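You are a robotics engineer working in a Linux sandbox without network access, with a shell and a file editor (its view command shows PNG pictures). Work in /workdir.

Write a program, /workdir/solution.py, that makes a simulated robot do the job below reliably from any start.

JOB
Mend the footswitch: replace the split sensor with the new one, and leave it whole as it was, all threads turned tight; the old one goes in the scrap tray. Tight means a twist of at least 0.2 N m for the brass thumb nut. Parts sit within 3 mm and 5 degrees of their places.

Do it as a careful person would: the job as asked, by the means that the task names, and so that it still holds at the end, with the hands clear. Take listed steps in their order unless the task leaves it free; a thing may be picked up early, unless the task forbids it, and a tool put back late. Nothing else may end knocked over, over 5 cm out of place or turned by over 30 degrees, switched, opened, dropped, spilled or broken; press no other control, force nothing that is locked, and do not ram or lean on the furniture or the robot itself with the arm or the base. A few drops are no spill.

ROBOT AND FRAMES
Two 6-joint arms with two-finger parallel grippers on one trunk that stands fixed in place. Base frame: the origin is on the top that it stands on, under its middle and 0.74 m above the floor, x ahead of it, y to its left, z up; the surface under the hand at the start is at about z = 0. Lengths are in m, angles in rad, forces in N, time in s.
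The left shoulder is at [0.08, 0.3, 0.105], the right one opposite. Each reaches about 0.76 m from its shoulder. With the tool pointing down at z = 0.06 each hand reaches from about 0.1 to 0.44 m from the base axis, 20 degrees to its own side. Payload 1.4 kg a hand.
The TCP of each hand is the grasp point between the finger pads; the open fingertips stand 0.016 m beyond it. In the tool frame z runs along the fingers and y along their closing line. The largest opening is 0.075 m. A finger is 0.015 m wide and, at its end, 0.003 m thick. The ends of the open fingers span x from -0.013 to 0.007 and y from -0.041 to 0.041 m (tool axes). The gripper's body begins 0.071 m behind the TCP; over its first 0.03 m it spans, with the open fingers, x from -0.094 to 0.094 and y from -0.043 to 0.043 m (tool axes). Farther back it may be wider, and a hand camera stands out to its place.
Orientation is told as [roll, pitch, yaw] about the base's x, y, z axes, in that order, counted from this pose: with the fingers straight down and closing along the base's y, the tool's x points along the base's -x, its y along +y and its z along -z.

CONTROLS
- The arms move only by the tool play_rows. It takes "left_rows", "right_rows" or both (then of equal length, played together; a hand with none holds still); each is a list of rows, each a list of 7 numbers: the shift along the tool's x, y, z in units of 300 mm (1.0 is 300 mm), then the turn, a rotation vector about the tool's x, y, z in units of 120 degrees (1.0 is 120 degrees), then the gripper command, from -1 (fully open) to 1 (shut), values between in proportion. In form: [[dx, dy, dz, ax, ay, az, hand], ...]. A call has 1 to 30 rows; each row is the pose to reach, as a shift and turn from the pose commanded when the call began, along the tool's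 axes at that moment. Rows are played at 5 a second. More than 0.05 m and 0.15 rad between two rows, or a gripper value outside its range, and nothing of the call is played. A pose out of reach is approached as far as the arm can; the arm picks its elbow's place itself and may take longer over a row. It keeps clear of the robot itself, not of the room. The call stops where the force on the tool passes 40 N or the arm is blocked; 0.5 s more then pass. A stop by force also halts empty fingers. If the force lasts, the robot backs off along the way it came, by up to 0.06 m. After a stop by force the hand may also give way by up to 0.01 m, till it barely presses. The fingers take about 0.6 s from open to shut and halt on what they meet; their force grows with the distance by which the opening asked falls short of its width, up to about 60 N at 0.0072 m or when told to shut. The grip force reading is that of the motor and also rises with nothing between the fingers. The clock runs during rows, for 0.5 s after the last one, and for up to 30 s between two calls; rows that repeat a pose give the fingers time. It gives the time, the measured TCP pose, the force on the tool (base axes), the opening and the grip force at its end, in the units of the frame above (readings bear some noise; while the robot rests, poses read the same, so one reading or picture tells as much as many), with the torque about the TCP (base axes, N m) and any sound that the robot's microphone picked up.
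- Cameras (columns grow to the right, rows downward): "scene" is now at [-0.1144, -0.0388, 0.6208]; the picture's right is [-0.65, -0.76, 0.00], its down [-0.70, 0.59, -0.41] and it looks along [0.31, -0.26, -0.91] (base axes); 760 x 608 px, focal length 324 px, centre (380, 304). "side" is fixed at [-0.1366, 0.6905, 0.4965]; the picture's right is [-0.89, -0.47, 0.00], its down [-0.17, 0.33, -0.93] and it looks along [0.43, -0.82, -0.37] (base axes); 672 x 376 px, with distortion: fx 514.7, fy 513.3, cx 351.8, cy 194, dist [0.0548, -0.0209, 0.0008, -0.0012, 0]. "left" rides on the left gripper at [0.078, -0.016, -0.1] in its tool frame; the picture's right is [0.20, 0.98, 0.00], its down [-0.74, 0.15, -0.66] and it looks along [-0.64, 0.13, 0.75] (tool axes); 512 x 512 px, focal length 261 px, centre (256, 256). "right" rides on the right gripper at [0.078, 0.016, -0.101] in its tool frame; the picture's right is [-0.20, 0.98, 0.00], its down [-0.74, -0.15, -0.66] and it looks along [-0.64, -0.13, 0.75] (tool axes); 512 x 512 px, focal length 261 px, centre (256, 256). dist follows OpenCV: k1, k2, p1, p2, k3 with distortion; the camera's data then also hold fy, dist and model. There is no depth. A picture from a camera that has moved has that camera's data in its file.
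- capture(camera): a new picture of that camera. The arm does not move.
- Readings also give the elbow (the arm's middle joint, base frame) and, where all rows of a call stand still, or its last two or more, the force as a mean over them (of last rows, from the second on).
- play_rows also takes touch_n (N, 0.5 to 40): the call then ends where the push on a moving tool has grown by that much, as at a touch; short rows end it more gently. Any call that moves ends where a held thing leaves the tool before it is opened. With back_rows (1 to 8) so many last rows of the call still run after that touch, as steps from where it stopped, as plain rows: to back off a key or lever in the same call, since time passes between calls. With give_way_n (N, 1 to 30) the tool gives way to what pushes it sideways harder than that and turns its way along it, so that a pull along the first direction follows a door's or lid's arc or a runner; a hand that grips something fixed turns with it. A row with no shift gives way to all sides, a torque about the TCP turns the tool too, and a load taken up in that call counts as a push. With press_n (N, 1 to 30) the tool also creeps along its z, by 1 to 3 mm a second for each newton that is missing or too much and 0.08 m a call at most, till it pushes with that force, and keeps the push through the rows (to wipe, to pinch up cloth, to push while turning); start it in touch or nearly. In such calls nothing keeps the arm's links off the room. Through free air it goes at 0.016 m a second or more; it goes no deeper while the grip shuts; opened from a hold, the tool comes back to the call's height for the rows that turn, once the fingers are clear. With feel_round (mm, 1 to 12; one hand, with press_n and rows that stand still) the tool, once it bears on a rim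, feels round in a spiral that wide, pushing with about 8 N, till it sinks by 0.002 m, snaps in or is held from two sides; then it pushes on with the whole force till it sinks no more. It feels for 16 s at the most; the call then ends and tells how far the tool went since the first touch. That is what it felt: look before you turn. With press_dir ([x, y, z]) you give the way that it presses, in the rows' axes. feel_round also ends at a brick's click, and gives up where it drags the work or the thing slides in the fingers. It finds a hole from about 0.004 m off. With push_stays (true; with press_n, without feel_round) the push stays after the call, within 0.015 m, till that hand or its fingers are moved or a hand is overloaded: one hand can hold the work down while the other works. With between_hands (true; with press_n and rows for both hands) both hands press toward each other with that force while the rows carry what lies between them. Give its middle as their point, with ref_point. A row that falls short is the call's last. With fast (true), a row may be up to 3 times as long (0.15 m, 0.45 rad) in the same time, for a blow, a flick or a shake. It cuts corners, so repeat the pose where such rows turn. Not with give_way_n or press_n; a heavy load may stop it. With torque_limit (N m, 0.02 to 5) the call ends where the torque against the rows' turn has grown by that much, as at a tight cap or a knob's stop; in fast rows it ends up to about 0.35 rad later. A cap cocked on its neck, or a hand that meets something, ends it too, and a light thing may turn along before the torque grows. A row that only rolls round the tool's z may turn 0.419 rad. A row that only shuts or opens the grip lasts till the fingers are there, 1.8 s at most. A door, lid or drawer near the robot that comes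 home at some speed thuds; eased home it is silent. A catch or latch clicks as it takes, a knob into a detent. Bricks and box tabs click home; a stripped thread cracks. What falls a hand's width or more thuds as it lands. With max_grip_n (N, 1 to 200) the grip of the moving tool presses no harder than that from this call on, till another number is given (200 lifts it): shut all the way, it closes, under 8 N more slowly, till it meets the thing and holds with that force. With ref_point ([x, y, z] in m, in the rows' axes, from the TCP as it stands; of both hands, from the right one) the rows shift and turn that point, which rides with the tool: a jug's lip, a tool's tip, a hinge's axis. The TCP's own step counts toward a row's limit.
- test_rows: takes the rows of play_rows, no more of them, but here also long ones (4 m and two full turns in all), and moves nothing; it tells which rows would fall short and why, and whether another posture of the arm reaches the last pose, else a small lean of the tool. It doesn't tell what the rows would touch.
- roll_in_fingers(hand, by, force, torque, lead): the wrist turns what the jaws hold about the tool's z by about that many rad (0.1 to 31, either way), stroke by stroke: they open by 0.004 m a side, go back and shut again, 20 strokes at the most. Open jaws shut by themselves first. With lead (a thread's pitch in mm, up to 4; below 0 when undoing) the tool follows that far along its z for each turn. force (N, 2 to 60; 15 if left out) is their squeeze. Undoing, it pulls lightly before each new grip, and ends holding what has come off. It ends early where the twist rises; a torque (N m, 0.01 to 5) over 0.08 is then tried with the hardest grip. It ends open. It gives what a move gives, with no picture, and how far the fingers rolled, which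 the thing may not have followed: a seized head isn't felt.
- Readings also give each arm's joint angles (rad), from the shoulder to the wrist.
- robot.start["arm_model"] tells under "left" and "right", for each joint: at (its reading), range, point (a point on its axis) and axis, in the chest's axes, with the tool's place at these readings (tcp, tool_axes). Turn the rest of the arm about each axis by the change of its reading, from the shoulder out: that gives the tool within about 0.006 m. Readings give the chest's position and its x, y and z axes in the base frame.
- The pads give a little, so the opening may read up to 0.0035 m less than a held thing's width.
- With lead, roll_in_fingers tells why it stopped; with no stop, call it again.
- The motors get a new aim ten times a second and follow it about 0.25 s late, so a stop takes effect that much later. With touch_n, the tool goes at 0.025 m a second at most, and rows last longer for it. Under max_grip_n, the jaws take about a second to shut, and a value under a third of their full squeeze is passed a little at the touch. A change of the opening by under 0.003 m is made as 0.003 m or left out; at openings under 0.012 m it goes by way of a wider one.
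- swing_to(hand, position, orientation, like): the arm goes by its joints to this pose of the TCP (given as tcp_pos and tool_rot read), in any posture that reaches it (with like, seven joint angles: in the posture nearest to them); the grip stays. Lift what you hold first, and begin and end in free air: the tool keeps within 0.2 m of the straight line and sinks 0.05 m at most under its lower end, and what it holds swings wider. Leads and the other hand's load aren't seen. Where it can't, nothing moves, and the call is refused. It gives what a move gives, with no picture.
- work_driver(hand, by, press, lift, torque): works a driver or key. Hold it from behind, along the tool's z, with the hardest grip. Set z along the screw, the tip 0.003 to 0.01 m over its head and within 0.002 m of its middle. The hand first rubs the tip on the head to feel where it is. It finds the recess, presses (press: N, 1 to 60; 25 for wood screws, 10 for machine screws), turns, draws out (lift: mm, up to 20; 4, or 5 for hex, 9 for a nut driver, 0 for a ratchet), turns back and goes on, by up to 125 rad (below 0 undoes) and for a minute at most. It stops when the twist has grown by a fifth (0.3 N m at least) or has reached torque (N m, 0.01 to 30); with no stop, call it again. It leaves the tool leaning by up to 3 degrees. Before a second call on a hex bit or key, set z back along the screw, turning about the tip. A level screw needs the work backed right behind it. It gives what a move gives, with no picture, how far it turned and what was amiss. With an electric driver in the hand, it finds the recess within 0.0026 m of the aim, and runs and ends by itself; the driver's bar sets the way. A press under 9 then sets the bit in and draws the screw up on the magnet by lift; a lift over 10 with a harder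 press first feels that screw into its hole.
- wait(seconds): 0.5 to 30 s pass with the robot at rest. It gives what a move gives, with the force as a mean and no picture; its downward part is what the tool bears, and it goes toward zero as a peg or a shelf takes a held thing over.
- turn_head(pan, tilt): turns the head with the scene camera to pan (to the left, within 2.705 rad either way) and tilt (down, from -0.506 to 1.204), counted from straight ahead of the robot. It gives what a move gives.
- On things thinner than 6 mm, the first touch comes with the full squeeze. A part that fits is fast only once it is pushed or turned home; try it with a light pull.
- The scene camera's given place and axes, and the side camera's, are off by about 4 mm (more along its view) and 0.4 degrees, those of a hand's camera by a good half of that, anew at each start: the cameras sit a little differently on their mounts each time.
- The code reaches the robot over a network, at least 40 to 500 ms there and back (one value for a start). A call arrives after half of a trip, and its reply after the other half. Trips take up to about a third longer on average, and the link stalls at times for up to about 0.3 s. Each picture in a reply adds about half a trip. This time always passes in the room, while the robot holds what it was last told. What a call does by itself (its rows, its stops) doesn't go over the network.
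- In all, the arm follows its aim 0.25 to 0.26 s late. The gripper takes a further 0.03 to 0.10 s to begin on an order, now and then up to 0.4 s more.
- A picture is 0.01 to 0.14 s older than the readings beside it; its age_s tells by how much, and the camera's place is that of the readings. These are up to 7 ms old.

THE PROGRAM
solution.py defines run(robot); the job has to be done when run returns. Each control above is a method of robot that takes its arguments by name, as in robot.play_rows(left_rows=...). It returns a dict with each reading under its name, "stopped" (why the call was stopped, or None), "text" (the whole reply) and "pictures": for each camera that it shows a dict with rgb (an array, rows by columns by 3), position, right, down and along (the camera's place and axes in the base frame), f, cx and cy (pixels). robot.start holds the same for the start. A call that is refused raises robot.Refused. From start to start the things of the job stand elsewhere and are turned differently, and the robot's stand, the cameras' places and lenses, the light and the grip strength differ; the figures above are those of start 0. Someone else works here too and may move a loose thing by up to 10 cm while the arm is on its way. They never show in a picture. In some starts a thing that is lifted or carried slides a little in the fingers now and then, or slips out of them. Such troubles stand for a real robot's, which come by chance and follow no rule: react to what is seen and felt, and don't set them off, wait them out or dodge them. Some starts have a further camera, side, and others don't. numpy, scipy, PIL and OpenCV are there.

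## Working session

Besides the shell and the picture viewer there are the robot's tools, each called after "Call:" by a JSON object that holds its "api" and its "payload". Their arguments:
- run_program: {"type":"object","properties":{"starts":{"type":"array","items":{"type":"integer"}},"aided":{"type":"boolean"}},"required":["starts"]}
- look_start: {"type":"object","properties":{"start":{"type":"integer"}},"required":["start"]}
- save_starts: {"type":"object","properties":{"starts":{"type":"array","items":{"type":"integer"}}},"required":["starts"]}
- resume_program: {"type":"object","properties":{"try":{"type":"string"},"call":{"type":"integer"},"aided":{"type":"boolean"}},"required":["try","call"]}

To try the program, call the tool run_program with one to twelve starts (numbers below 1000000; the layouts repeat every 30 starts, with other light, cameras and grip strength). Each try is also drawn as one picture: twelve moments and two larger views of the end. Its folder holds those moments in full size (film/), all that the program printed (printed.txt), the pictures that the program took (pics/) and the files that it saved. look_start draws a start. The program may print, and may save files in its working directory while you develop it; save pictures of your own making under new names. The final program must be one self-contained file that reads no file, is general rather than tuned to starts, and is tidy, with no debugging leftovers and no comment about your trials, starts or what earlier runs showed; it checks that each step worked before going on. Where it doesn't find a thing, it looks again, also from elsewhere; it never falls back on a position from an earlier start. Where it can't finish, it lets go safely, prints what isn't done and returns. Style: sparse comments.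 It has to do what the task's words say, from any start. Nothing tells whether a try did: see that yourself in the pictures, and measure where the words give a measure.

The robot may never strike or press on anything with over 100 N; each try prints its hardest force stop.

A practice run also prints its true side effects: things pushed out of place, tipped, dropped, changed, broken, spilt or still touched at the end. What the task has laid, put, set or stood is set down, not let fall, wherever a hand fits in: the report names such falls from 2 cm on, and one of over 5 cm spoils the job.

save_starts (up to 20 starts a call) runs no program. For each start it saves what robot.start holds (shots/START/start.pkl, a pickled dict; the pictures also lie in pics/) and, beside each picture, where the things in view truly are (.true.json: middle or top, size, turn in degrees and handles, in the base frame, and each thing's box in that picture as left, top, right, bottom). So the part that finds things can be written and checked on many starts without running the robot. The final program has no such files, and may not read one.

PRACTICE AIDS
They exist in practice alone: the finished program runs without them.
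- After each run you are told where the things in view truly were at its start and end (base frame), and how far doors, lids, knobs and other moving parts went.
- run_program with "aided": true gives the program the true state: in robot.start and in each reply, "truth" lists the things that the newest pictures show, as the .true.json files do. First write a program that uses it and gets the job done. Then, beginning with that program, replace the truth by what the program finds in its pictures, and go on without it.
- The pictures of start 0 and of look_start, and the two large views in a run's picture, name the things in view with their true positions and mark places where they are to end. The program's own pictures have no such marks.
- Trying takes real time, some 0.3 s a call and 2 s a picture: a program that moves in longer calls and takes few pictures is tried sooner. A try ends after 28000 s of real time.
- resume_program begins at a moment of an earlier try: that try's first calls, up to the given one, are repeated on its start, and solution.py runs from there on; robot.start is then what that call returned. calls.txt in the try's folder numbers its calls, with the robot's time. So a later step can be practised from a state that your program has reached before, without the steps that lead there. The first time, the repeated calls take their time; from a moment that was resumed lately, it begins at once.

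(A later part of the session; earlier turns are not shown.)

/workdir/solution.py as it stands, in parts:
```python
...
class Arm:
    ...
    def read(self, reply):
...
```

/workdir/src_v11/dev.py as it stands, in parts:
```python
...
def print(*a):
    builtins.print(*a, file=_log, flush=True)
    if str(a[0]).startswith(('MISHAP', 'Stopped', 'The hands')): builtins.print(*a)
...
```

Call:
{"api": "run_program", "payload": {"starts": [212,213,214,215,216,217,218,219,220,221,222,223]}}

```text
start 212: the program ran to its end; ended at 603 s after 377 calls; force stops 0; side effects: none; picture: runs/047_start212/film.png
truly, at the start (base frame, m): sensor middle [0.241, -0.002, 0.008], turned -120.0 degrees; red pressure bar middle [0.257, -0.29, 0.037], turned -90.0 degrees; brass thumb nut middle [0.257, -0.193, 0.039], turned -90.0 degrees; brass thumb nut middle [0.257, -0.387, 0.039], turned -90.0 degrees; split sensor middle [0.257, -0.29, 0.019], turned -90.0 degrees; scrap tray top [0.265, -0.565, 0.004], turned -85.0 degrees; yellow lead middle [0.344, 0.29, 0.003]; red lead middle [0.344, 0.36, 0.003]; green lead middle [0.344, 0.22, 0.003]; sensor mount middle [0.257, -0.29, 0.022], turned -90.0 degrees; teal t-shirt middle [0.53, -0.166, 0.046], its own corners (two of the hem, then the upper outer ends) [[0.629, -0.209, 0.002], [0.597, -0.19, 0.002], [0.627, -0.127, 0.031], [0.626, -0.14, 0.004]], the middle of its top edge [0.472, -0.145, 0.079], 13% lying open; yellow jack plug middle [0.217, 0.312, 0.007], turned -96.0 degrees; yellow jack plug middle [0.217, 0.268, 0.007], turned -114.0 degrees; red jack plug middle [0.217, 0.338, 0.007], turned -95.0 degrees; green jack plug middle [0.217, 0.242, 0.007], turned -111.0 degrees; red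 jack plug middle [0.217, 0.382, 0.007], turned -95.0 degrees
truly, at the end (base frame, m): sensor middle [0.256, -0.29, 0.019], turned -90.0 degrees; red pressure bar middle [0.256, -0.289, 0.037], turned -90.0 degrees; brass thumb nut middle [0.256, -0.193, 0.039], turned -129.0 degrees; brass thumb nut middle [0.256, -0.387, 0.039], turned -103.0 degrees; split sensor middle [0.265, -0.575, 0.012], turned -86.0 degrees; scrap tray top [0.265, -0.565, 0.004], turned -85.0 degrees; yellow lead middle [0.344, 0.29, 0.003]; red lead middle [0.344, 0.36, 0.003]; sensor mount middle [0.256, -0.29, 0.022], turned -90.0 degrees; green lead middle [0.344, 0.22, 0.003]; yellow jack plug middle [0.217, 0.312, 0.007], turned -96.0 degrees; yellow jack plug middle [0.217, 0.268, 0.007], turned -114.0 degrees; red jack plug middle [0.217, 0.338, 0.007], turned -95.0 degrees; green jack plug middle [0.217, 0.242, 0.007], turned -111.0 degrees; red jack plug middle [0.217, 0.382, 0.007], turned -95.0 degrees; green jack plug middle [0.217, 0.198, 0.007], turned -101.0 degrees

start 213: the program ran to its end; ended at 514 s after 312 calls; force stops 0; side effects: none; picture: runs/047_start213/film.png
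truly, at the start (base frame, m): sensor middle [0.254, 0.003, 0.008], turned 50.0 degrees; red pressure bar middle [0.257, -0.29, 0.037], turned -90.0 degrees; brass thumb nut middle [0.257, -0.193, 0.039], turned -90.0 degrees; brass thumb nut middle [0.257, -0.387, 0.039], turned -90.0 degrees; split sensor middle [0.257, -0.29, 0.019], turned -90.0 degrees; scrap tray top [0.218, -0.572, 0.004], turned -107.0 degrees; yellow lead middle [0.344, 0.29, 0.003]; red lead middle [0.344, 0.36, 0.003]; green lead middle [0.344, 0.22, 0.003]; sensor mount middle [0.257, -0.29, 0.022], turned -90.0 degrees; teal t-shirt middle [0.53, -0.166, 0.046], its own corners (two of the hem, then the upper outer ends) [[0.629, -0.209, 0.002], [0.597, -0.19, 0.002], [0.627, -0.127, 0.031], [0.626, -0.14, 0.004]], the middle of its top edge [0.472, -0.145, 0.079], 13% lying open; yellow jack plug middle [0.217, 0.312, 0.007], turned -96.0 degrees; yellow jack plug middle [0.217, 0.268, 0.007], turned -114.0 degrees; red jack plug middle [0.217, 0.338, 0.007], turned -95.0 degrees; green jack plug middle [0.217, 0.242, 0.007], turned -111.0 degrees; red jack plug middle [0.217, 0.382, 0.007], turned -95.0 degrees
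truly, at the end (base frame, m): sensor middle [0.256, -0.29, 0.019], turned 90.0 degrees; red pressure bar middle [0.256, -0.289, 0.037], turned -90.0 degrees; brass thumb nut middle [0.257, -0.193, 0.039], turned -152.0 degrees; brass thumb nut middle [0.256, -0.387, 0.039], turned -107.0 degrees; split sensor middle [0.217, -0.571, 0.012], turned -106.0 degrees; scrap tray top [0.218, -0.572, 0.004], turned -107.0 degrees; yellow lead middle [0.344, 0.29, 0.003]; red lead middle [0.344, 0.36, 0.003]; sensor mount middle [0.257, -0.29, 0.022], turned -90.0 degrees; green lead middle [0.344, 0.22, 0.003]; yellow jack plug middle [0.217, 0.312, 0.007], turned -96.0 degrees; yellow jack plug middle [0.217, 0.268, 0.007], turned -114.0 degrees; red jack plug middle [0.217, 0.338, 0.007], turned -95.0 degrees; green jack plug middle [0.217, 0.242, 0.007], turned -111.0 degrees; red jack plug middle [0.217, 0.382, 0.007], turned -95.0 degrees; green jack plug middle [0.217, 0.198, 0.007], turned -101.0 degrees

start 214: the program ran to its end; ended at 528 s after 317 calls; force stops 0; side effects: none; picture: runs/047_start214/film.png
truly, at the start (base frame, m): sensor middle [0.252, -0.045, 0.008], turned 34.0 degrees; red pressure bar middle [0.257, -0.29, 0.037], turned -90.0 degrees; brass thumb nut middle [0.257, -0.193, 0.039], turned -90.0 degrees; brass thumb nut middle [0.257, -0.387, 0.039], turned -90.0 degrees; split sensor middle [0.257, -0.29, 0.019], turned -90.0 degrees; scrap tray top [0.257, -0.556, 0.004], turned -102.0 degrees; yellow lead middle [0.344, 0.29, 0.003]; red lead middle [0.344, 0.36, 0.003]; green lead middle [0.344, 0.22, 0.003]; sensor mount middle [0.257, -0.29, 0.022], turned -90.0 degrees; teal t-shirt middle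 [0.53, -0.166, 0.046], its own corners (two of the hem, then the upper outer ends) [[0.629, -0.209, 0.002], [0.597, -0.19, 0.002], [0.627, -0.127, 0.031], [0.626, -0.14, 0.004]], the middle of its top edge [0.472, -0.145, 0.079], 13% lying open; yellow jack plug middle [0.217, 0.312, 0.007], turned -96.0 degrees; yellow jack plug middle [0.217, 0.268, 0.007], turned -114.0 degrees; red jack plug middle [0.217, 0.338, 0.007], turned -95.0 degrees; green jack plug middle [0.217, 0.242, 0.007], turned -111.0 degrees; red jack plug middle [0.217, 0.382, 0.007], turned -95.0 degrees
truly, at the end (base frame, m): sensor middle [0.256, -0.291, 0.019], turned 90.0 degrees; red pressure bar middle [0.256, -0.289, 0.037], turned -91.0 degrees; brass thumb nut middle [0.256, -0.193, 0.039], turned -111.0 degrees; brass thumb nut middle [0.256, -0.387, 0.039], turned -68.0 degrees; split sensor middle [0.255, -0.569, 0.012], turned -102.0 degrees; scrap tray top [0.257, -0.556, 0.004], turned -102.0 degrees; yellow lead middle [0.344, 0.29, 0.003]; red lead middle [0.344, 0.36, 0.003]; sensor mount middle [0.256, -0.29, 0.022], turned -90.0 degrees; green lead middle [0.344, 0.22, 0.003]; yellow jack plug middle [0.217, 0.312, 0.007], turned -96.0 degrees; yellow jack plug middle [0.217, 0.268, 0.007], turned -114.0 degrees; red jack plug middle [0.217, 0.338, 0.007], turned -95.0 degrees; green jack plug middle [0.217, 0.242, 0.007], turned -111.0 degrees; red jack plug middle [0.217, 0.382, 0.007], turned -95.0 degrees; green jack plug middle [0.217, 0.198, 0.007], turned -101.0 degrees

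start 215: the program ran to its end; ended at 510 s after 317 calls; force stops 0; side effects: none; picture: runs/047_start215/film.png
truly, at the start (base frame, m): sensor middle [0.267, -0.053, 0.008], turned -18.0 degrees; red pressure bar middle [0.257, -0.29, 0.037], turned -90.0 degrees; brass thumb nut middle [0.257, -0.193, 0.039], turned -90.0 degrees; brass thumb nut middle [0.257, -0.387, 0.039], turned -90.0 degrees; split sensor middle [0.257, -0.29, 0.019], turned -90.0 degrees; scrap tray top [0.227, -0.564, 0.004], turned -97.0 degrees; yellow lead middle [0.344, 0.29, 0.003]; red lead middle [0.344, 0.36, 0.003]; green lead middle [0.344, 0.22, 0.003]; sensor mount middle [0.257, -0.29, 0.022], turned -90.0 degrees; teal t-shirt middle [0.53, -0.166, 0.046], its own corners (two of the hem, then the upper outer ends) [[0.629, -0.209, 0.002], [0.597, -0.19, 0.002], [0.627, -0.127, 0.031], [0.626, -0.14, 0.004]], the middle of its top edge [0.472, -0.145, 0.079], 13% lying open; yellow jack plug middle [0.217, 0.312, 0.007], turned -96.0 degrees; yellow jack plug middle [0.217, 0.268, 0.007], turned -114.0 degrees; red jack plug middle [0.217, 0.338, 0.007], turned -95.0 degrees; green jack plug middle [0.217, 0.242, 0.007], turned -111.0 degrees; red jack plug middle [0.217, 0.382, 0.007], turned -95.0 degrees
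truly, at the end (base frame, m): sensor middle [0.256, -0.29, 0.019], turned -90.0 degrees; red pressure bar middle [0.256, -0.289, 0.037], turned -90.0 degrees; brass thumb nut middle [0.256, -0.193, 0.039], turned -128.0 degrees; brass thumb nut middle [0.256, -0.387, 0.039], turned -104.0 degrees; split sensor middle [0.227, -0.563, 0.012], turned -94.0 degrees; scrap tray top [0.227, -0.564, 0.004], turned -97.0 degrees; yellow lead middle [0.344, 0.29, 0.003]; sensor mount middle [0.256, -0.29, 0.022], turned -90.0 degrees; red lead middle [0.344, 0.36, 0.003]; green lead middle [0.344, 0.22, 0.003]; yellow jack plug middle [0.217, 0.312, 0.007], turned -96.0 degrees; yellow jack plug middle [0.217, 0.268, 0.007], turned -114.0 degrees; red jack plug middle [0.217, 0.338, 0.007], turned -95.0 degrees; green jack plug middle [0.217, 0.242, 0.007], turned -111.0 degrees; red jack plug middle [0.217, 0.382, 0.007], turned -95.0 degrees; green jack plug middle [0.217, 0.198, 0.007], turned -101.0 degrees

start 216: the program ran to its end; ended at 548 s after 318 calls; force stops 0; side effects: none; picture: runs/047_start216/film.png
truly, at the start (base frame, m): sensor middle [0.246, 0.029, 0.008], turned -52.0 degrees; red pressure bar middle [0.257, -0.29, 0.037], turned -90.0 degrees; brass thumb nut middle [0.257, -0.193, 0.039], turned -90.0 degrees; brass thumb nut middle [0.257, -0.387, 0.039], turned -90.0 degrees; split sensor middle [0.257, -0.29, 0.019], turned -90.0 degrees; scrap tray top [0.246, -0.574, 0.004], turned -116.0 degrees; yellow lead middle [0.344, 0.29, 0.003]; red lead middle [0.344, 0.36, 0.003]; green lead middle [0.344, 0.22, 0.003]; sensor mount middle [0.257, -0.29, 0.022], turned -90.0 degrees; teal t-shirt middle [0.53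, -0.166, 0.046], its own corners (two of the hem, then the upper outer ends) [[0.629, -0.209, 0.002], [0.597, -0.19, 0.002], [0.627, -0.127, 0.031], [0.626, -0.14, 0.004]], the middle of its top edge [0.472, -0.145, 0.079], 13% lying open; yellow jack plug middle [0.217, 0.312, 0.007], turned -96.0 degrees; yellow jack plug middle [0.217, 0.268, 0.007], turned -114.0 degrees; red jack plug middle [0.217, 0.338, 0.007], turned -95.0 degrees; green jack plug middle [0.217, 0.242, 0.007], turned -111.0 degrees; red jack plug middle [0.217, 0.382, 0.007], turned -95.0 degrees
truly, at the end (base frame, m): sensor middle [0.256, -0.291, 0.019], turned -90.0 degrees; red pressure bar middle [0.255, -0.29, 0.037], turned -90.0 degrees; brass thumb nut middle [0.256, -0.193, 0.039], turned -110.0 degrees; brass thumb nut middle [0.256, -0.387, 0.039], turned -109.0 degrees; split sensor middle [0.241, -0.579, 0.012], turned -114.0 degrees; scrap tray top [0.246, -0.574, 0.004], turned -116.0 degrees; yellow lead middle [0.344, 0.29, 0.003]; red lead middle [0.344, 0.36, 0.003]; sensor mount middle [0.256, -0.29, 0.022], turned -90.0 degrees; green lead middle [0.344, 0.22, 0.003]; yellow jack plug middle [0.217, 0.312, 0.007], turned -96.0 degrees; yellow jack plug middle [0.217, 0.268, 0.007], turned -114.0 degrees; red jack plug middle [0.217, 0.338, 0.007], turned -95.0 degrees; green jack plug middle [0.217, 0.242, 0.007], turned -111.0 degrees; red jack plug middle [0.217, 0.382, 0.007], turned -95.0 degrees; green jack plug middle [0.217, 0.198, 0.007], turned -101.0 degrees

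start 217: the program ran to its end; ended at 565 s after 310 calls; force stops 0; side effects: none; picture: runs/047_start217/film.png
truly, at the start (base frame, m): sensor middle [0.251, 0.019, 0.008], turned 159.0 degrees; red pressure bar middle [0.257, -0.29, 0.037], turned -90.0 degrees; brass thumb nut middle [0.257, -0.193, 0.039], turned -90.0 degrees; brass thumb nut middle [0.257, -0.387, 0.039], turned -90.0 degrees; split sensor middle [0.257, -0.29, 0.019], turned -90.0 degrees; scrap tray top [0.247, -0.565, 0.004], turned -64.0 degrees; yellow lead middle [0.344, 0.29, 0.003]; red lead middle [0.344, 0.36, 0.003]; green lead middle [0.344, 0.22, 0.003]; sensor mount middle [0.257, -0.29, 0.022], turned -90.0 degrees; teal t-shirt middle [0.53, -0.166, 0.046], its own corners (two of the hem, then the upper outer ends) [[0.629, -0.209, 0.002], [0.597, -0.19, 0.002], [0.627, -0.127, 0.031], [0.626, -0.14, 0.004]], the middle of its top edge [0.472, -0.145, 0.079], 13% lying open; yellow jack plug middle [0.217, 0.312, 0.007], turned -96.0 degrees; yellow jack plug middle [0.217, 0.268, 0.007], turned -114.0 degrees; red jack plug middle [0.217, 0.338, 0.007], turned -95.0 degrees; green jack plug middle [0.217, 0.242, 0.007], turned -111.0 degrees; red jack plug middle [0.217, 0.382, 0.007], turned -95.0 degrees
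truly, at the end (base frame, m): sensor middle [0.255, -0.29, 0.019], turned 90.0 degrees; red pressure bar middle [0.255, -0.291, 0.037], turned -90.0 degrees; brass thumb nut middle [0.256, -0.193, 0.039], turned -114.0 degrees; brass thumb nut middle [0.256, -0.387, 0.039], turned -71.0 degrees; split sensor middle [0.248, -0.569, 0.012], turned -62.0 degrees; scrap tray top [0.247, -0.565, 0.004], turned -64.0 degrees; yellow lead middle [0.344, 0.29, 0.003]; red lead middle [0.344, 0.36, 0.003]; sensor mount middle [0.256, -0.29, 0.022], turned -90.0 degrees; green lead middle [0.344, 0.22, 0.003]; yellow jack plug middle [0.217, 0.312, 0.007], turned -96.0 degrees; yellow jack plug middle [0.217, 0.268, 0.007], turned -114.0 degrees; red jack plug middle [0.217, 0.338, 0.007], turned -95.0 degrees; green jack plug middle [0.217, 0.242, 0.007], turned -111.0 degrees; red jack plug middle [0.217, 0.382, 0.007], turned -95.0 degrees; green jack plug middle [0.217, 0.198, 0.007], turned -101.0 degrees

start 218: the program ran to its end; ended at 563 s after 351 calls; force stops 0; side effects: none; picture: runs/047_start218/film.png
truly, at the start (base frame, m): sensor middle [0.237, -0.036, 0.008], turned 1.0 degrees; red pressure bar middle [0.257, -0.29, 0.037], turned -90.0 degrees; brass thumb nut middle [0.257, -0.193, 0.039], turned -90.0 degrees; brass thumb nut middle [0.257, -0.387, 0.039], turned -90.0 degrees; split sensor middle [0.257, -0.29, 0.019], turned -90.0 degrees; scrap tray top [0.231, -0.551, 0.004], turned -82.0 degrees; sensor mount middle [0.257, -0.29, 0.022], turned -90.0 degrees; yellow lead middle [0.344, 0.29, 0.003]; red lead middle [0.344, 0.36, 0.003]; green lead middle [0.344, 0.22, 0.003]; yellow jack plug middle [0.217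, 0.312, 0.007], turned -96.0 degrees; yellow jack plug middle [0.217, 0.268, 0.007], turned -114.0 degrees; red jack plug middle [0.217, 0.338, 0.007], turned -95.0 degrees; green jack plug middle [0.217, 0.242, 0.007], turned -111.0 degrees; red jack plug middle [0.217, 0.382, 0.007], turned -95.0 degrees; green jack plug middle [0.217, 0.198, 0.007], turned -101.0 degrees
truly, at the end (base frame, m): sensor middle [0.256, -0.29, 0.019], turned 90.0 degrees; red pressure bar middle [0.256, -0.29, 0.037], turned -90.0 degrees; brass thumb nut middle [0.256, -0.193, 0.039], turned -113.0 degrees; brass thumb nut middle [0.257, -0.387, 0.039], turned -104.0 degrees; split sensor middle [0.233, -0.56, 0.012], turned -82.0 degrees; scrap tray top [0.231, -0.551, 0.004], turned -82.0 degrees; yellow lead middle [0.344, 0.29, 0.003]; sensor mount middle [0.256, -0.29, 0.022], turned -90.0 degrees; red lead middle [0.344, 0.36, 0.003]; green lead middle [0.344, 0.22, 0.003]; yellow jack plug middle [0.217, 0.312, 0.007], turned -96.0 degrees; yellow jack plug middle [0.217, 0.268, 0.007], turned -114.0 degrees; red jack plug middle [0.217, 0.338, 0.007], turned -95.0 degrees; green jack plug middle [0.217, 0.242, 0.007], turned -111.0 degrees; footswitch leaflet middle [0.45, -0.487, 0.133], turned -91.0 degrees; scrap tray middle [0.231, -0.551, 0.014], turned -82.0 degrees

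start 219: the program ran to its end; ended at 620 s after 361 calls; force stops 0; side effects: none; picture: runs/047_start219/film.png
truly, at the start (base frame, m): sensor middle [0.262, -0.104, 0.008], turned -94.0 degrees; red pressure bar middle [0.257, -0.34, 0.037], turned -90.0 degrees; brass thumb nut middle [0.257, -0.243, 0.039], turned -90.0 degrees; brass thumb nut middle [0.257, -0.437, 0.039], turned -90.0 degrees; split sensor middle [0.257, -0.34, 0.019], turned -90.0 degrees; scrap tray top [0.213, -0.596, 0.004], turned -80.0 degrees; red lead middle [0.344, 0.31, 0.003]; yellow lead middle [0.344, 0.24, 0.003]; teal t-shirt middle [0.53, -0.216, 0.046], its own corners (two of the hem, then the upper outer ends) [[0.629, -0.259, 0.002], [0.597, -0.24, 0.002], [0.627, -0.177, 0.031], [0.626, -0.19, 0.004]], the middle of its top edge [0.472, -0.195, 0.079], 13% lying open; green lead middle [0.344, 0.17, 0.003]; sensor mount middle [0.257, -0.34, 0.022], turned -90.0 degrees; red jack plug middle [0.217, 0.288, 0.007], turned -95.0 degrees; yellow jack plug middle [0.217, 0.262, 0.007], turned -96.0 degrees; red jack plug middle [0.217, 0.332, 0.007], turned -95.0 degrees; yellow jack plug middle [0.217, 0.218, 0.007], turned -114.0 degrees; green jack plug middle [0.217, 0.192, 0.007], turned -111.0 degrees
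truly, at the end (base frame, m): sensor middle [0.255, -0.341, 0.019], turned -90.0 degrees; red pressure bar middle [0.255, -0.34, 0.037], turned -90.0 degrees; brass thumb nut middle [0.255, -0.243, 0.039], turned -123.0 degrees; brass thumb nut middle [0.256, -0.437, 0.039], turned -119.0 degrees; split sensor middle [0.214, -0.595, 0.012], turned -78.0 degrees; scrap tray top [0.213, -0.596, 0.004], turned -80.0 degrees; sensor mount middle [0.256, -0.34, 0.022], turned -90.0 degrees; red lead middle [0.344, 0.31, 0.003]; yellow lead middle [0.344, 0.24, 0.003]; green lead middle [0.344, 0.17, 0.003]; red jack plug middle [0.217, 0.288, 0.007], turned -95.0 degrees; yellow jack plug middle [0.217, 0.262, 0.007], turned -96.0 degrees; red jack plug middle [0.217, 0.332, 0.007], turned -95.0 degrees; yellow jack plug middle [0.217, 0.218, 0.007], turned -114.0 degrees; green jack plug middle [0.217, 0.192, 0.007], turned -111.0 degrees; green jack plug middle [0.217, 0.148, 0.007], turned -101.0 degrees

start 220: the program ran to its end; ended at 519 s after 310 calls; force stops 0; side effects: none; picture: runs/047_start220/film.png
truly, at the start (base frame, m): sensor middle [0.25, 0.032, 0.008], turned -33.0 degrees; red pressure bar middle [0.257, -0.29, 0.037], turned -90.0 degrees; brass thumb nut middle [0.257, -0.193, 0.039], turned -90.0 degrees; brass thumb nut middle [0.257, -0.387, 0.039], turned -90.0 degrees; split sensor middle [0.257, -0.29, 0.019], turned -90.0 degrees; scrap tray top [0.227, -0.577, 0.004], turned -77.0 degrees; yellow lead middle [0.344, 0.29, 0.003]; red lead middle [0.344, 0.36, 0.003]; green lead middle [0.344, 0.22, 0.003]; sensor mount middle [0.257, -0.29, 0.022], turned -90.0 degrees; teal t-shirt middle [0.53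, -0.166, 0.046], its own corners (two of the hem, then the upper outer ends) [[0.629, -0.209, 0.002], [0.597, -0.19, 0.002], [0.627, -0.127, 0.031], [0.626, -0.14, 0.004]], the middle of its top edge [0.472, -0.145, 0.079], 13% lying open; yellow jack plug middle [0.217, 0.312, 0.007], turned -96.0 degrees; yellow jack plug middle [0.217, 0.268, 0.007], turned -114.0 degrees; red jack plug middle [0.217, 0.338, 0.007], turned -95.0 degrees; green jack plug middle [0.217, 0.242, 0.007], turned -111.0 degrees; red jack plug middle [0.217, 0.382, 0.007], turned -95.0 degrees
truly, at the end (base frame, m): sensor middle [0.257, -0.29, 0.019], turned -90.0 degrees; red pressure bar middle [0.257, -0.289, 0.037], turned -90.0 degrees; brass thumb nut middle [0.257, -0.193, 0.039], turned -112.0 degrees; brass thumb nut middle [0.257, -0.387, 0.039], turned -108.0 degrees; split sensor middle [0.226, -0.575, 0.012], turned -74.0 degrees; scrap tray top [0.227, -0.577, 0.004], turned -77.0 degrees; yellow lead middle [0.344, 0.29, 0.003]; red lead middle [0.344, 0.36, 0.003]; sensor mount middle [0.257, -0.29, 0.022], turned -90.0 degrees; green lead middle [0.344, 0.22, 0.003]; yellow jack plug middle [0.217, 0.312, 0.007], turned -96.0 degrees; yellow jack plug middle [0.217, 0.268, 0.007], turned -114.0 degrees; red jack plug middle [0.217, 0.338, 0.007], turned -95.0 degrees; green jack plug middle [0.217, 0.242, 0.007], turned -111.0 degrees; red jack plug middle [0.217, 0.382, 0.007], turned -95.0 degrees; green jack plug middle [0.217, 0.198, 0.007], turned -101.0 degrees

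start 221: the program ran to its end; ended at 629 s after 324 calls; force stops 0; side effects: none; picture: runs/047_start221/film.png
truly, at the start (base frame, m): sensor middle [0.224, 0.315, 0.008], turned 4.0 degrees; red pressure bar middle [0.207, 0.06, 0.037], turned -90.0 degrees; brass thumb nut middle [0.207, 0.157, 0.039], turned -90.0 degrees; brass thumb nut middle [0.207, -0.037, 0.039], turned -90.0 degrees; split sensor middle [0.207, 0.06, 0.019], turned -90.0 degrees; scrap tray top [0.204, -0.206, 0.004], turned -97.0 degrees; teal t-shirt middle [0.48, 0.184, 0.046], its own corners (two of the hem, then the upper outer ends) [[0.579, 0.141, 0.002], [0.547, 0.16, 0.002], [0.577, 0.223, 0.031], [0.576, 0.21, 0.004]], the middle of its top edge [0.422, 0.205, 0.079], 13% lying open; scrap tray middle [0.204, -0.206, 0.014], turned -97.0 degrees; footswitch leaflet middle [0.423, -0.142, 0.133], turned -88.0 degrees; blue lead middle [0.294, -0.545, 0.003]; blue jack plug middle [0.167, -0.523, 0.007], turned 94.0 degrees; green lead middle [0.294, 0.57, 0.003]; blue jack plug middle [0.167, -0.567, 0.007], turned -94.0 degrees; sensor mount middle [0.207, 0.06, 0.022], turned -90.0 degrees; green jack plug middle [0.167, 0.548, 0.007], turned -101.0 degrees; empty drink can middle [0.002, -0.12, 0.058], turned -15.0 degrees
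truly, at the end (base frame, m): sensor middle [0.207, 0.06, 0.019], turned -90.0 degrees; red pressure bar middle [0.206, 0.061, 0.037], turned -90.0 degrees; brass thumb nut middle [0.206, 0.157, 0.039], turned -60.0 degrees; brass thumb nut middle [0.207, -0.037, 0.039], turned 107.0 degrees; split sensor middle [0.207, -0.204, 0.012], turned -98.0 degrees; scrap tray top [0.204, -0.206, 0.004], turned -97.0 degrees; scrap tray middle [0.204, -0.206, 0.014], turned -97.0 degrees; blue lead middle [0.294, -0.545, 0.003]; green jack plug middle [0.167, 0.548, 0.007], turned -101.0 degrees; blue jack plug middle [0.167, -0.523, 0.007], turned 94.0 degrees; green lead middle [0.294, 0.57, 0.003]; footswitch leaflet middle [0.423, -0.142, 0.133], turned -88.0 degrees; green jack plug middle [0.167, 0.592, 0.007], turned -111.0 degrees; blue jack plug middle [0.167, -0.567, 0.007], turned -94.0 degrees; yellow jack plug middle [0.167, 0.618, 0.007], turned -114.0 degrees; yellow lead middle [0.294, 0.64, 0.003]

start 222: the program ran to its end; ended at 610 s after 323 calls; force stops 0; side effects: none; picture: runs/047_start222/film.png
truly, at the start (base frame, m): sensor middle [0.26, 0.042, 0.008], turned -61.0 degrees; red pressure bar middle [0.257, -0.29, 0.037], turned -90.0 degrees; brass thumb nut middle [0.257, -0.193, 0.039], turned -90.0 degrees; brass thumb nut middle [0.257, -0.387, 0.039], turned -90.0 degrees; split sensor middle [0.257, -0.29, 0.019], turned -90.0 degrees; scrap tray top [0.27, -0.575, 0.004], turned -87.0 degrees; yellow lead middle [0.344, 0.29, 0.003]; red lead middle [0.344, 0.36, 0.003]; green lead middle [0.344, 0.22, 0.003]; sensor mount middle [0.257, -0.29, 0.022], turned -90.0 degrees; teal t-shirt middle [0.53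, -0.166, 0.046], its own corners (two of the hem, then the upper outer ends) [[0.629, -0.209, 0.002], [0.597, -0.19, 0.002], [0.627, -0.127, 0.031], [0.626, -0.14, 0.004]], the middle of its top edge [0.472, -0.145, 0.079], 13% lying open; yellow jack plug middle [0.217, 0.312, 0.007], turned -96.0 degrees; yellow jack plug middle [0.217, 0.268, 0.007], turned -114.0 degrees; red jack plug middle [0.217, 0.338, 0.007], turned -95.0 degrees; green jack plug middle [0.217, 0.242, 0.007], turned -111.0 degrees; red jack plug middle [0.217, 0.382, 0.007], turned -95.0 degrees
truly, at the end (base frame, m): sensor middle [0.256, -0.29, 0.019], turned -90.0 degrees; red pressure bar middle [0.255, -0.291, 0.037], turned -90.0 degrees; brass thumb nut middle [0.256, -0.193, 0.039], turned -103.0 degrees; brass thumb nut middle [0.256, -0.387, 0.039], turned -105.0 degrees; split sensor middle [0.268, -0.576, 0.012], turned -85.0 degrees; scrap tray top [0.27, -0.575, 0.004], turned -87.0 degrees; yellow lead middle [0.344, 0.29, 0.003]; red lead middle [0.344, 0.36, 0.003]; sensor mount middle [0.256, -0.29, 0.022], turned -90.0 degrees; green lead middle [0.344, 0.22, 0.003]; yellow jack plug middle [0.217, 0.312, 0.007], turned -96.0 degrees; yellow jack plug middle [0.217, 0.268, 0.007], turned -114.0 degrees; red jack plug middle [0.217, 0.338, 0.007], turned -95.0 degrees; green jack plug middle [0.217, 0.242, 0.007], turned -111.0 degrees; red jack plug middle [0.217, 0.382, 0.007], turned -95.0 degrees; green jack plug middle [0.217, 0.198, 0.007], turned -101.0 degrees

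start 223: the program ran to its end; ended at 624 s after 312 calls; force stops 0; side effects: none; picture: runs/047_start223/film.png
truly, at the start (base frame, m): sensor middle [0.265, -0.051, 0.008], turned 92.0 degrees; red pressure bar middle [0.257, -0.29, 0.037], turned -90.0 degrees; brass thumb nut middle [0.257, -0.193, 0.039], turned -90.0 degrees; brass thumb nut middle [0.257, -0.387, 0.039], turned -90.0 degrees; split sensor middle [0.257, -0.29, 0.019], turned -90.0 degrees; scrap tray top [0.244, -0.577, 0.004], turned -112.0 degrees; yellow lead middle [0.344, 0.29, 0.003]; red lead middle [0.344, 0.36, 0.003]; green lead middle [0.344, 0.22, 0.003]; sensor mount middle [0.257, -0.29, 0.022], turned -90.0 degrees; teal t-shirt middle [0.53, -0.166, 0.046], its own corners (two of the hem, then the upper outer ends) [[0.629, -0.209, 0.002], [0.597, -0.19, 0.002], [0.627, -0.127, 0.031], [0.626, -0.14, 0.004]], the middle of its top edge [0.472, -0.145, 0.079], 13% lying open; yellow jack plug middle [0.217, 0.312, 0.007], turned -96.0 degrees; yellow jack plug middle [0.217, 0.268, 0.007], turned -114.0 degrees; red jack plug middle [0.217, 0.338, 0.007], turned -95.0 degrees; green jack plug middle [0.217, 0.242, 0.007], turned -111.0 degrees; red jack plug middle [0.217, 0.382, 0.007], turned -95.0 degrees
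truly, at the end (base frame, m): sensor middle [0.257, -0.29, 0.019], turned 90.0 degrees; red pressure bar middle [0.255, -0.29, 0.037], turned -90.0 degrees; brass thumb nut middle [0.256, -0.193, 0.039], turned -155.0 degrees; brass thumb nut middle [0.256, -0.387, 0.039], turned -139.0 degrees; split sensor middle [0.242, -0.578, 0.012], turned -110.0 degrees; scrap tray top [0.244, -0.577, 0.004], turned -112.0 degrees; yellow lead middle [0.344, 0.29, 0.003]; sensor mount middle [0.256, -0.29, 0.022], turned -90.0 degrees; red lead middle [0.344, 0.36, 0.003]; green lead middle [0.344, 0.22, 0.003]; yellow jack plug middle [0.217, 0.312, 0.007], turned -96.0 degrees; yellow jack plug middle [0.217, 0.268, 0.007], turned -114.0 degrees; red jack plug middle [0.217, 0.338, 0.007], turned -95.0 degrees; green jack plug middle [0.217, 0.242, 0.007], turned -111.0 degrees; red jack plug middle [0.217, 0.382, 0.007], turned -95.0 degrees; green jack plug middle [0.217, 0.198, 0.007], turned -101.0 degrees
```

```bash
cd /workdir && cmp solution.py final_v1.py && echo same && wc -l solution.py && python3 -c "import ast;ast.parse(open('solution.py').read());print('ok')" && grep -n "open(\|truth\|pickle\|imwrite\|\.save" solution.py | head
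```

```text
same
1609 solution.py
ok
```

Call:
{"api": "run_program", "payload": {"starts": [224,225,226,227,228,229]}}

```text
start 224: the program ran to its end; ended at 572 s after 304 calls; force stops 0; side effects: none; picture: runs/048_start224/film.png
truly, at the start (base frame, m): sensor middle [0.252, -0.057, 0.008], turned -97.0 degrees; red pressure bar middle [0.257, -0.29, 0.037], turned -90.0 degrees; brass thumb nut middle [0.257, -0.193, 0.039], turned -90.0 degrees; brass thumb nut middle [0.257, -0.387, 0.039], turned -90.0 degrees; split sensor middle [0.257, -0.29, 0.019], turned -90.0 degrees; scrap tray top [0.259, -0.574, 0.004], turned -91.0 degrees; yellow lead middle [0.344, 0.29, 0.003]; red lead middle [0.344, 0.36, 0.003]; green lead middle [0.344, 0.22, 0.003]; sensor mount middle [0.257, -0.29, 0.022], turned -90.0 degrees; teal t-shirt middle [0.53, -0.166, 0.046], its own corners (two of the hem, then the upper outer ends) [[0.629, -0.209, 0.002], [0.597, -0.19, 0.002], [0.627, -0.127, 0.031], [0.626, -0.14, 0.004]], the middle of its top edge [0.472, -0.145, 0.079], 13% lying open; yellow jack plug middle [0.217, 0.312, 0.007], turned -96.0 degrees; yellow jack plug middle [0.217, 0.268, 0.007], turned -114.0 degrees; red jack plug middle [0.217, 0.338, 0.007], turned -95.0 degrees; green jack plug middle [0.217, 0.242, 0.007], turned -111.0 degrees; red jack plug middle [0.217, 0.382, 0.007], turned -95.0 degrees
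truly, at the end (base frame, m): sensor middle [0.256, -0.29, 0.019], turned -90.0 degrees; red pressure bar middle [0.256, -0.289, 0.037], turned -90.0 degrees; brass thumb nut middle [0.256, -0.193, 0.039], turned -143.0 degrees; brass thumb nut middle [0.256, -0.387, 0.039], turned -134.0 degrees; split sensor middle [0.259, -0.578, 0.012], turned -90.0 degrees; scrap tray top [0.259, -0.574, 0.004], turned -91.0 degrees; yellow lead middle [0.344, 0.29, 0.003]; sensor mount middle [0.256, -0.29, 0.022], turned -90.0 degrees; red lead middle [0.344, 0.36, 0.003]; green lead middle [0.344, 0.22, 0.003]; yellow jack plug middle [0.217, 0.312, 0.007], turned -96.0 degrees; yellow jack plug middle [0.217, 0.268, 0.007], turned -114.0 degrees; red jack plug middle [0.217, 0.338, 0.007], turned -95.0 degrees; green jack plug middle [0.217, 0.242, 0.007], turned -111.0 degrees; red jack plug middle [0.217, 0.382, 0.007], turned -95.0 degrees; green jack plug middle [0.217, 0.198, 0.007], turned -101.0 degrees

start 225: the program ran to its end; ended at 596 s after 369 calls; force stops 0; side effects: none; picture: runs/048_start225/film.png
truly, at the start (base frame, m): sensor middle [0.214, 0.332, 0.008], turned -108.0 degrees; red pressure bar middle [0.207, 0.06, 0.037], turned -90.0 degrees; brass thumb nut middle [0.207, 0.157, 0.039], turned -90.0 degrees; brass thumb nut middle [0.207, -0.037, 0.039], turned -90.0 degrees; split sensor middle [0.207, 0.06, 0.019], turned -90.0 degrees; scrap tray top [0.202, -0.209, 0.004], turned -78.0 degrees; footswitch leaflet middle [0.494, -0.217, 0.133], turned -95.0 degrees; teal t-shirt middle [0.48, 0.184, 0.046], its own corners (two of the hem, then the upper outer ends) [[0.579, 0.141, 0.002], [0.547, 0.16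, 0.002], [0.577, 0.223, 0.031], [0.576, 0.21, 0.004]], the middle of its top edge [0.422, 0.205, 0.079], 13% lying open; scrap tray middle [0.202, -0.209, 0.014], turned -78.0 degrees; green lead middle [0.294, 0.57, 0.003]; sensor mount middle [0.207, 0.06, 0.022], turned -90.0 degrees; green jack plug middle [0.167, 0.548, 0.007], turned -101.0 degrees; blue lead middle [0.294, -0.545, 0.003]; yellow lead middle [0.294, 0.64, 0.003]; blue jack plug middle [0.167, -0.523, 0.007], turned 94.0 degrees; green jack plug middle [0.167, 0.592, 0.007], turned -111.0 degrees
truly, at the end (base frame, m): sensor middle [0.207, 0.061, 0.019], turned 90.0 degrees; red pressure bar middle [0.206, 0.061, 0.037], turned -90.0 degrees; brass thumb nut middle [0.207, 0.157, 0.039], turned -65.0 degrees; brass thumb nut middle [0.207, -0.037, 0.039], turned -141.0 degrees; split sensor middle [0.202, -0.211, 0.012], turned -78.0 degrees; scrap tray top [0.202, -0.209, 0.004], turned -78.0 degrees; scrap tray middle [0.202, -0.209, 0.014], turned -78.0 degrees; blue lead middle [0.294, -0.545, 0.003]; blue jack plug middle [0.167, -0.523, 0.007], turned 94.0 degrees; green lead middle [0.294, 0.57, 0.003]; blue jack plug middle [0.167, -0.567, 0.007], turned -94.0 degrees; footswitch leaflet middle [0.494, -0.217, 0.133], turned -95.0 degrees; teal t-shirt middle [0.48, 0.184, 0.046], its own corners (two of the hem, then the upper outer ends) [[0.579, 0.141, 0.002], [0.547, 0.16, 0.002], [0.577, 0.223, 0.031], [0.576, 0.21, 0.004]], the middle of its top edge [0.422, 0.205, 0.079], 13% lying open; sensor mount middle [0.207, 0.06, 0.022], turned -90.0 degrees; red jack plug middle [0.167, 0.688, 0.007], turned -95.0 degrees; empty drink can middle [0.002, -0.12, 0.058], turned -15.0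 degrees

start 226: the program ran to its end; ended at 624 s after 385 calls; force stops 0; side effects: none; picture: runs/048_start226/film.png
truly, at the start (base frame, m): sensor middle [0.281, 0.02, 0.008], turned 62.0 degrees; red pressure bar middle [0.257, -0.29, 0.037], turned -90.0 degrees; brass thumb nut middle [0.257, -0.193, 0.039], turned -90.0 degrees; brass thumb nut middle [0.257, -0.387, 0.039], turned -90.0 degrees; split sensor middle [0.257, -0.29, 0.019], turned -90.0 degrees; scrap tray top [0.23, -0.562, 0.004], turned -86.0 degrees; yellow lead middle [0.344, 0.29, 0.003]; red lead middle [0.344, 0.36, 0.003]; green lead middle [0.344, 0.22, 0.003]; sensor mount middle [0.257, -0.29, 0.022], turned -90.0 degrees; teal t-shirt middle [0.53, -0.166, 0.046], its own corners (two of the hem, then the upper outer ends) [[0.629, -0.209, 0.002], [0.597, -0.19, 0.002], [0.627, -0.127, 0.031], [0.626, -0.14, 0.004]], the middle of its top edge [0.472, -0.145, 0.079], 13% lying open; yellow jack plug middle [0.217, 0.312, 0.007], turned -96.0 degrees; yellow jack plug middle [0.217, 0.268, 0.007], turned -114.0 degrees; red jack plug middle [0.217, 0.338, 0.007], turned -95.0 degrees; green jack plug middle [0.217, 0.242, 0.007], turned -111.0 degrees; red jack plug middle [0.217, 0.382, 0.007], turned -95.0 degrees
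truly, at the end (base frame, m): sensor middle [0.257, -0.29, 0.019], turned 90.0 degrees; red pressure bar middle [0.256, -0.29, 0.037], turned -90.0 degrees; brass thumb nut middle [0.256, -0.193, 0.039], turned -111.0 degrees; brass thumb nut middle [0.257, -0.387, 0.039], turned -106.0 degrees; split sensor middle [0.227, -0.559, 0.012], turned -86.0 degrees; scrap tray top [0.23, -0.562, 0.004], turned -86.0 degrees; yellow lead middle [0.344, 0.29, 0.003]; red lead middle [0.344, 0.36, 0.003]; sensor mount middle [0.256, -0.29, 0.022], turned -90.0 degrees; green lead middle [0.344, 0.22, 0.003]; yellow jack plug middle [0.217, 0.312, 0.007], turned -96.0 degrees; yellow jack plug middle [0.217, 0.268, 0.007], turned -114.0 degrees; red jack plug middle [0.217, 0.338, 0.007], turned -95.0 degrees; green jack plug middle [0.217, 0.242, 0.007], turned -111.0 degrees; red jack plug middle [0.217, 0.382, 0.007], turned -95.0 degrees; green jack plug middle [0.217, 0.198, 0.007], turned -101.0 degrees

start 227: the program ran to its end; ended at 599 s after 319 calls; force stops 0; side effects: none; picture: runs/048_start227/film.png
truly, at the start (base frame, m): sensor middle [0.238, -0.015, 0.008], turned -103.0 degrees; red pressure bar middle [0.257, -0.29, 0.037], turned -90.0 degrees; brass thumb nut middle [0.257, -0.193, 0.039], turned -90.0 degrees; brass thumb nut middle [0.257, -0.387, 0.039], turned -90.0 degrees; split sensor middle [0.257, -0.29, 0.019], turned -90.0 degrees; scrap tray top [0.242, -0.573, 0.004], turned -90.0 degrees; yellow lead middle [0.344, 0.29, 0.003]; red lead middle [0.344, 0.36, 0.003]; green lead middle [0.344, 0.22, 0.003]; teal t-shirt middle [0.53, -0.166, 0.046], its own corners (two of the hem, then the upper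 outer ends) [[0.629, -0.209, 0.002], [0.597, -0.19, 0.002], [0.627, -0.127, 0.031], [0.626, -0.14, 0.004]], the middle of its top edge [0.472, -0.145, 0.079], 13% lying open; sensor mount middle [0.257, -0.29, 0.022], turned -90.0 degrees; yellow jack plug middle [0.217, 0.312, 0.007], turned -96.0 degrees; yellow jack plug middle [0.217, 0.268, 0.007], turned -114.0 degrees; red jack plug middle [0.217, 0.338, 0.007], turned -95.0 degrees; green jack plug middle [0.217, 0.242, 0.007], turned -111.0 degrees; red jack plug middle [0.217, 0.382, 0.007], turned -95.0 degrees
truly, at the end (base frame, m): sensor middle [0.256, -0.291, 0.019], turned -90.0 degrees; red pressure bar middle [0.255, -0.29, 0.037], turned -90.0 degrees; brass thumb nut middle [0.256, -0.193, 0.039], turned -158.0 degrees; brass thumb nut middle [0.256, -0.387, 0.039], turned -140.0 degrees; split sensor middle [0.241, -0.568, 0.012], turned -90.0 degrees; scrap tray top [0.242, -0.573, 0.004], turned -90.0 degrees; yellow lead middle [0.344, 0.29, 0.003]; sensor mount middle [0.256, -0.29, 0.022], turned -90.0 degrees; red lead middle [0.344, 0.36, 0.003]; green lead middle [0.344, 0.22, 0.003]; yellow jack plug middle [0.217, 0.312, 0.007], turned -96.0 degrees; yellow jack plug middle [0.217, 0.268, 0.007], turned -114.0 degrees; red jack plug middle [0.217, 0.338, 0.007], turned -95.0 degrees; green jack plug middle [0.217, 0.242, 0.007], turned -111.0 degrees; red jack plug middle [0.217, 0.382, 0.007], turned -95.0 degrees; green jack plug middle [0.217, 0.198, 0.007], turned -101.0 degrees

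start 228: the program ran to its end; ended at 559 s after 339 calls; force stops 0; side effects: none; picture: runs/048_start228/film.png
truly, at the start (base frame, m): sensor middle [0.249, 0.412, 0.008], turned 37.0 degrees; red pressure bar middle [0.207, 0.06, 0.037], turned -90.0 degrees; brass thumb nut middle [0.207, 0.157, 0.039], turned -90.0 degrees; brass thumb nut middle [0.207, -0.037, 0.039], turned -90.0 degrees; split sensor middle [0.207, 0.06, 0.019], turned -90.0 degrees; scrap tray top [0.204, -0.195, 0.004], turned -88.0 degrees; footswitch leaflet middle [0.433, -0.245, 0.133], turned -75.0 degrees; teal t-shirt middle [0.48, 0.184, 0.046], its own corners (two of the hem, then the upper outer ends) [[0.579, 0.141, 0.002], [0.547, 0.16, 0.002], [0.577, 0.223, 0.031], [0.576, 0.21, 0.004]], the middle of its top edge [0.422, 0.205, 0.079], 13% lying open; scrap tray middle [0.204, -0.195, 0.014], turned -88.0 degrees; blue lead middle [0.294, -0.545, 0.003]; blue jack plug middle [0.167, -0.523, 0.007], turned 94.0 degrees; green lead middle [0.294, 0.57, 0.003]; sensor mount middle [0.207, 0.06, 0.022], turned -90.0 degrees; blue jack plug middle [0.167, -0.567, 0.007], turned -94.0 degrees; green jack plug middle [0.167, 0.548, 0.007], turned -101.0 degrees; empty drink can middle [0.002, -0.12, 0.058], turned -15.0 degrees
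truly, at the end (base frame, m): sensor middle [0.207, 0.061, 0.019], turned -90.0 degrees; red pressure bar middle [0.206, 0.06, 0.037], turned -90.0 degrees; brass thumb nut middle [0.207, 0.157, 0.039], turned -66.0 degrees; brass thumb nut middle [0.206, -0.037, 0.039], turned -143.0 degrees; split sensor middle [0.205, -0.193, 0.012], turned -90.0 degrees; scrap tray top [0.204, -0.195, 0.004], turned -88.0 degrees; footswitch leaflet middle [0.433, -0.245, 0.133], turned -75.0 degrees; blue jack plug middle [0.167, -0.523, 0.007], turned 94.0 degrees; blue lead middle [0.294, -0.545, 0.003]; scrap tray middle [0.204, -0.195, 0.014], turned -88.0 degrees; green lead middle [0.294, 0.57, 0.003]; green jack plug middle [0.167, 0.548, 0.007], turned -101.0 degrees; blue jack plug middle [0.167, -0.567, 0.007], turned -94.0 degrees; green jack plug middle [0.167, 0.592, 0.007], turned -111.0 degrees; teal t-shirt middle [0.48, 0.184, 0.046], its own corners (two of the hem, then the upper outer ends) [[0.579, 0.141, 0.002], [0.547, 0.16, 0.002], [0.577, 0.223, 0.031], [0.576, 0.21, 0.004]], the middle of its top edge [0.422, 0.205, 0.079], 13% lying open; yellow jack plug middle [0.167, 0.618, 0.007], turned -114.0 degrees

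start 229: the program ran to its end; ended at 518 s after 317 calls; force stops 0; side effects: none; picture: runs/048_start229/film.png
truly, at the start (base frame, m): sensor middle [0.264, -0.047, 0.008], turned -33.0 degrees; red pressure bar middle [0.257, -0.29, 0.037], turned -90.0 degrees; brass thumb nut middle [0.257, -0.193, 0.039], turned -90.0 degrees; brass thumb nut middle [0.257, -0.387, 0.039], turned -90.0 degrees; split sensor middle [0.257, -0.29, 0.019], turned -90.0 degrees; scrap tray top [0.245, -0.565, 0.004], turned -109.0 degrees; yellow lead middle [0.344, 0.29, 0.003]; red lead middle [0.344, 0.36, 0.003]; green lead middle [0.344, 0.22, 0.003]; sensor mount middle [0.257, -0.29, 0.022], turned -90.0 degrees; teal t-shirt middle [0.53, -0.166, 0.046], its own corners (two of the hem, then the upper outer ends) [[0.629, -0.209, 0.002], [0.597, -0.19, 0.002], [0.627, -0.127, 0.031], [0.626, -0.14, 0.004]], the middle of its top edge [0.472, -0.145, 0.079], 13% lying open; yellow jack plug middle [0.217, 0.312, 0.007], turned -96.0 degrees; yellow jack plug middle [0.217, 0.268, 0.007], turned -114.0 degrees; red jack plug middle [0.217, 0.338, 0.007], turned -95.0 degrees; green jack plug middle [0.217, 0.242, 0.007], turned -111.0 degrees; red jack plug middle [0.217, 0.382, 0.007], turned -95.0 degrees
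truly, at the end (base frame, m): sensor middle [0.256, -0.29, 0.019], turned -90.0 degrees; red pressure bar middle [0.256, -0.289, 0.037], turned -90.0 degrees; brass thumb nut middle [0.256, -0.193, 0.039], turned -109.0 degrees; brass thumb nut middle [0.256, -0.387, 0.039], turned -106.0 degrees; split sensor middle [0.241, -0.568, 0.012], turned -106.0 degrees; scrap tray top [0.244, -0.564, 0.004], turned -109.0 degrees; yellow lead middle [0.344, 0.29, 0.003]; red lead middle [0.344, 0.36, 0.003]; sensor mount middle [0.256, -0.29, 0.022], turned -90.0 degrees; green lead middle [0.344, 0.22, 0.003]; yellow jack plug middle [0.217, 0.312, 0.007], turned -96.0 degrees; yellow jack plug middle [0.217, 0.268, 0.007], turned -114.0 degrees; red jack plug middle [0.217, 0.338, 0.007], turned -95.0 degrees; green jack plug middle [0.217, 0.242, 0.007], turned -111.0 degrees; red jack plug middle [0.217, 0.382, 0.007], turned -95.0 degrees; green jack plug middle [0.217, 0.198, 0.007], turned -101.0 degrees
```

```bash
cd /workdir && for d in runs/047_start* runs/048_start*; do echo "$d: $(wc -c < $d/printed.txt) $(head -c 300 $d/printed.txt)"; done; cmp solution.py final_v1.py && echo same
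```

```text
runs/047_start212: 0 
runs/047_start213: 0 
runs/047_start214: 0 
runs/047_start215: 0 
runs/047_start216: 0 
runs/047_start217: 0 
runs/047_start218: 0 
runs/047_start219: 0 
runs/047_start220: 0 
runs/047_start221: 0 
runs/047_start222: 0 
runs/047_start223: 0 
runs/048_start224: 0 
runs/048_start225: 0 
runs/048_start226: 0 
runs/048_start227: 0 
runs/048_start228: 0 
runs/048_start229: 0 
same
```

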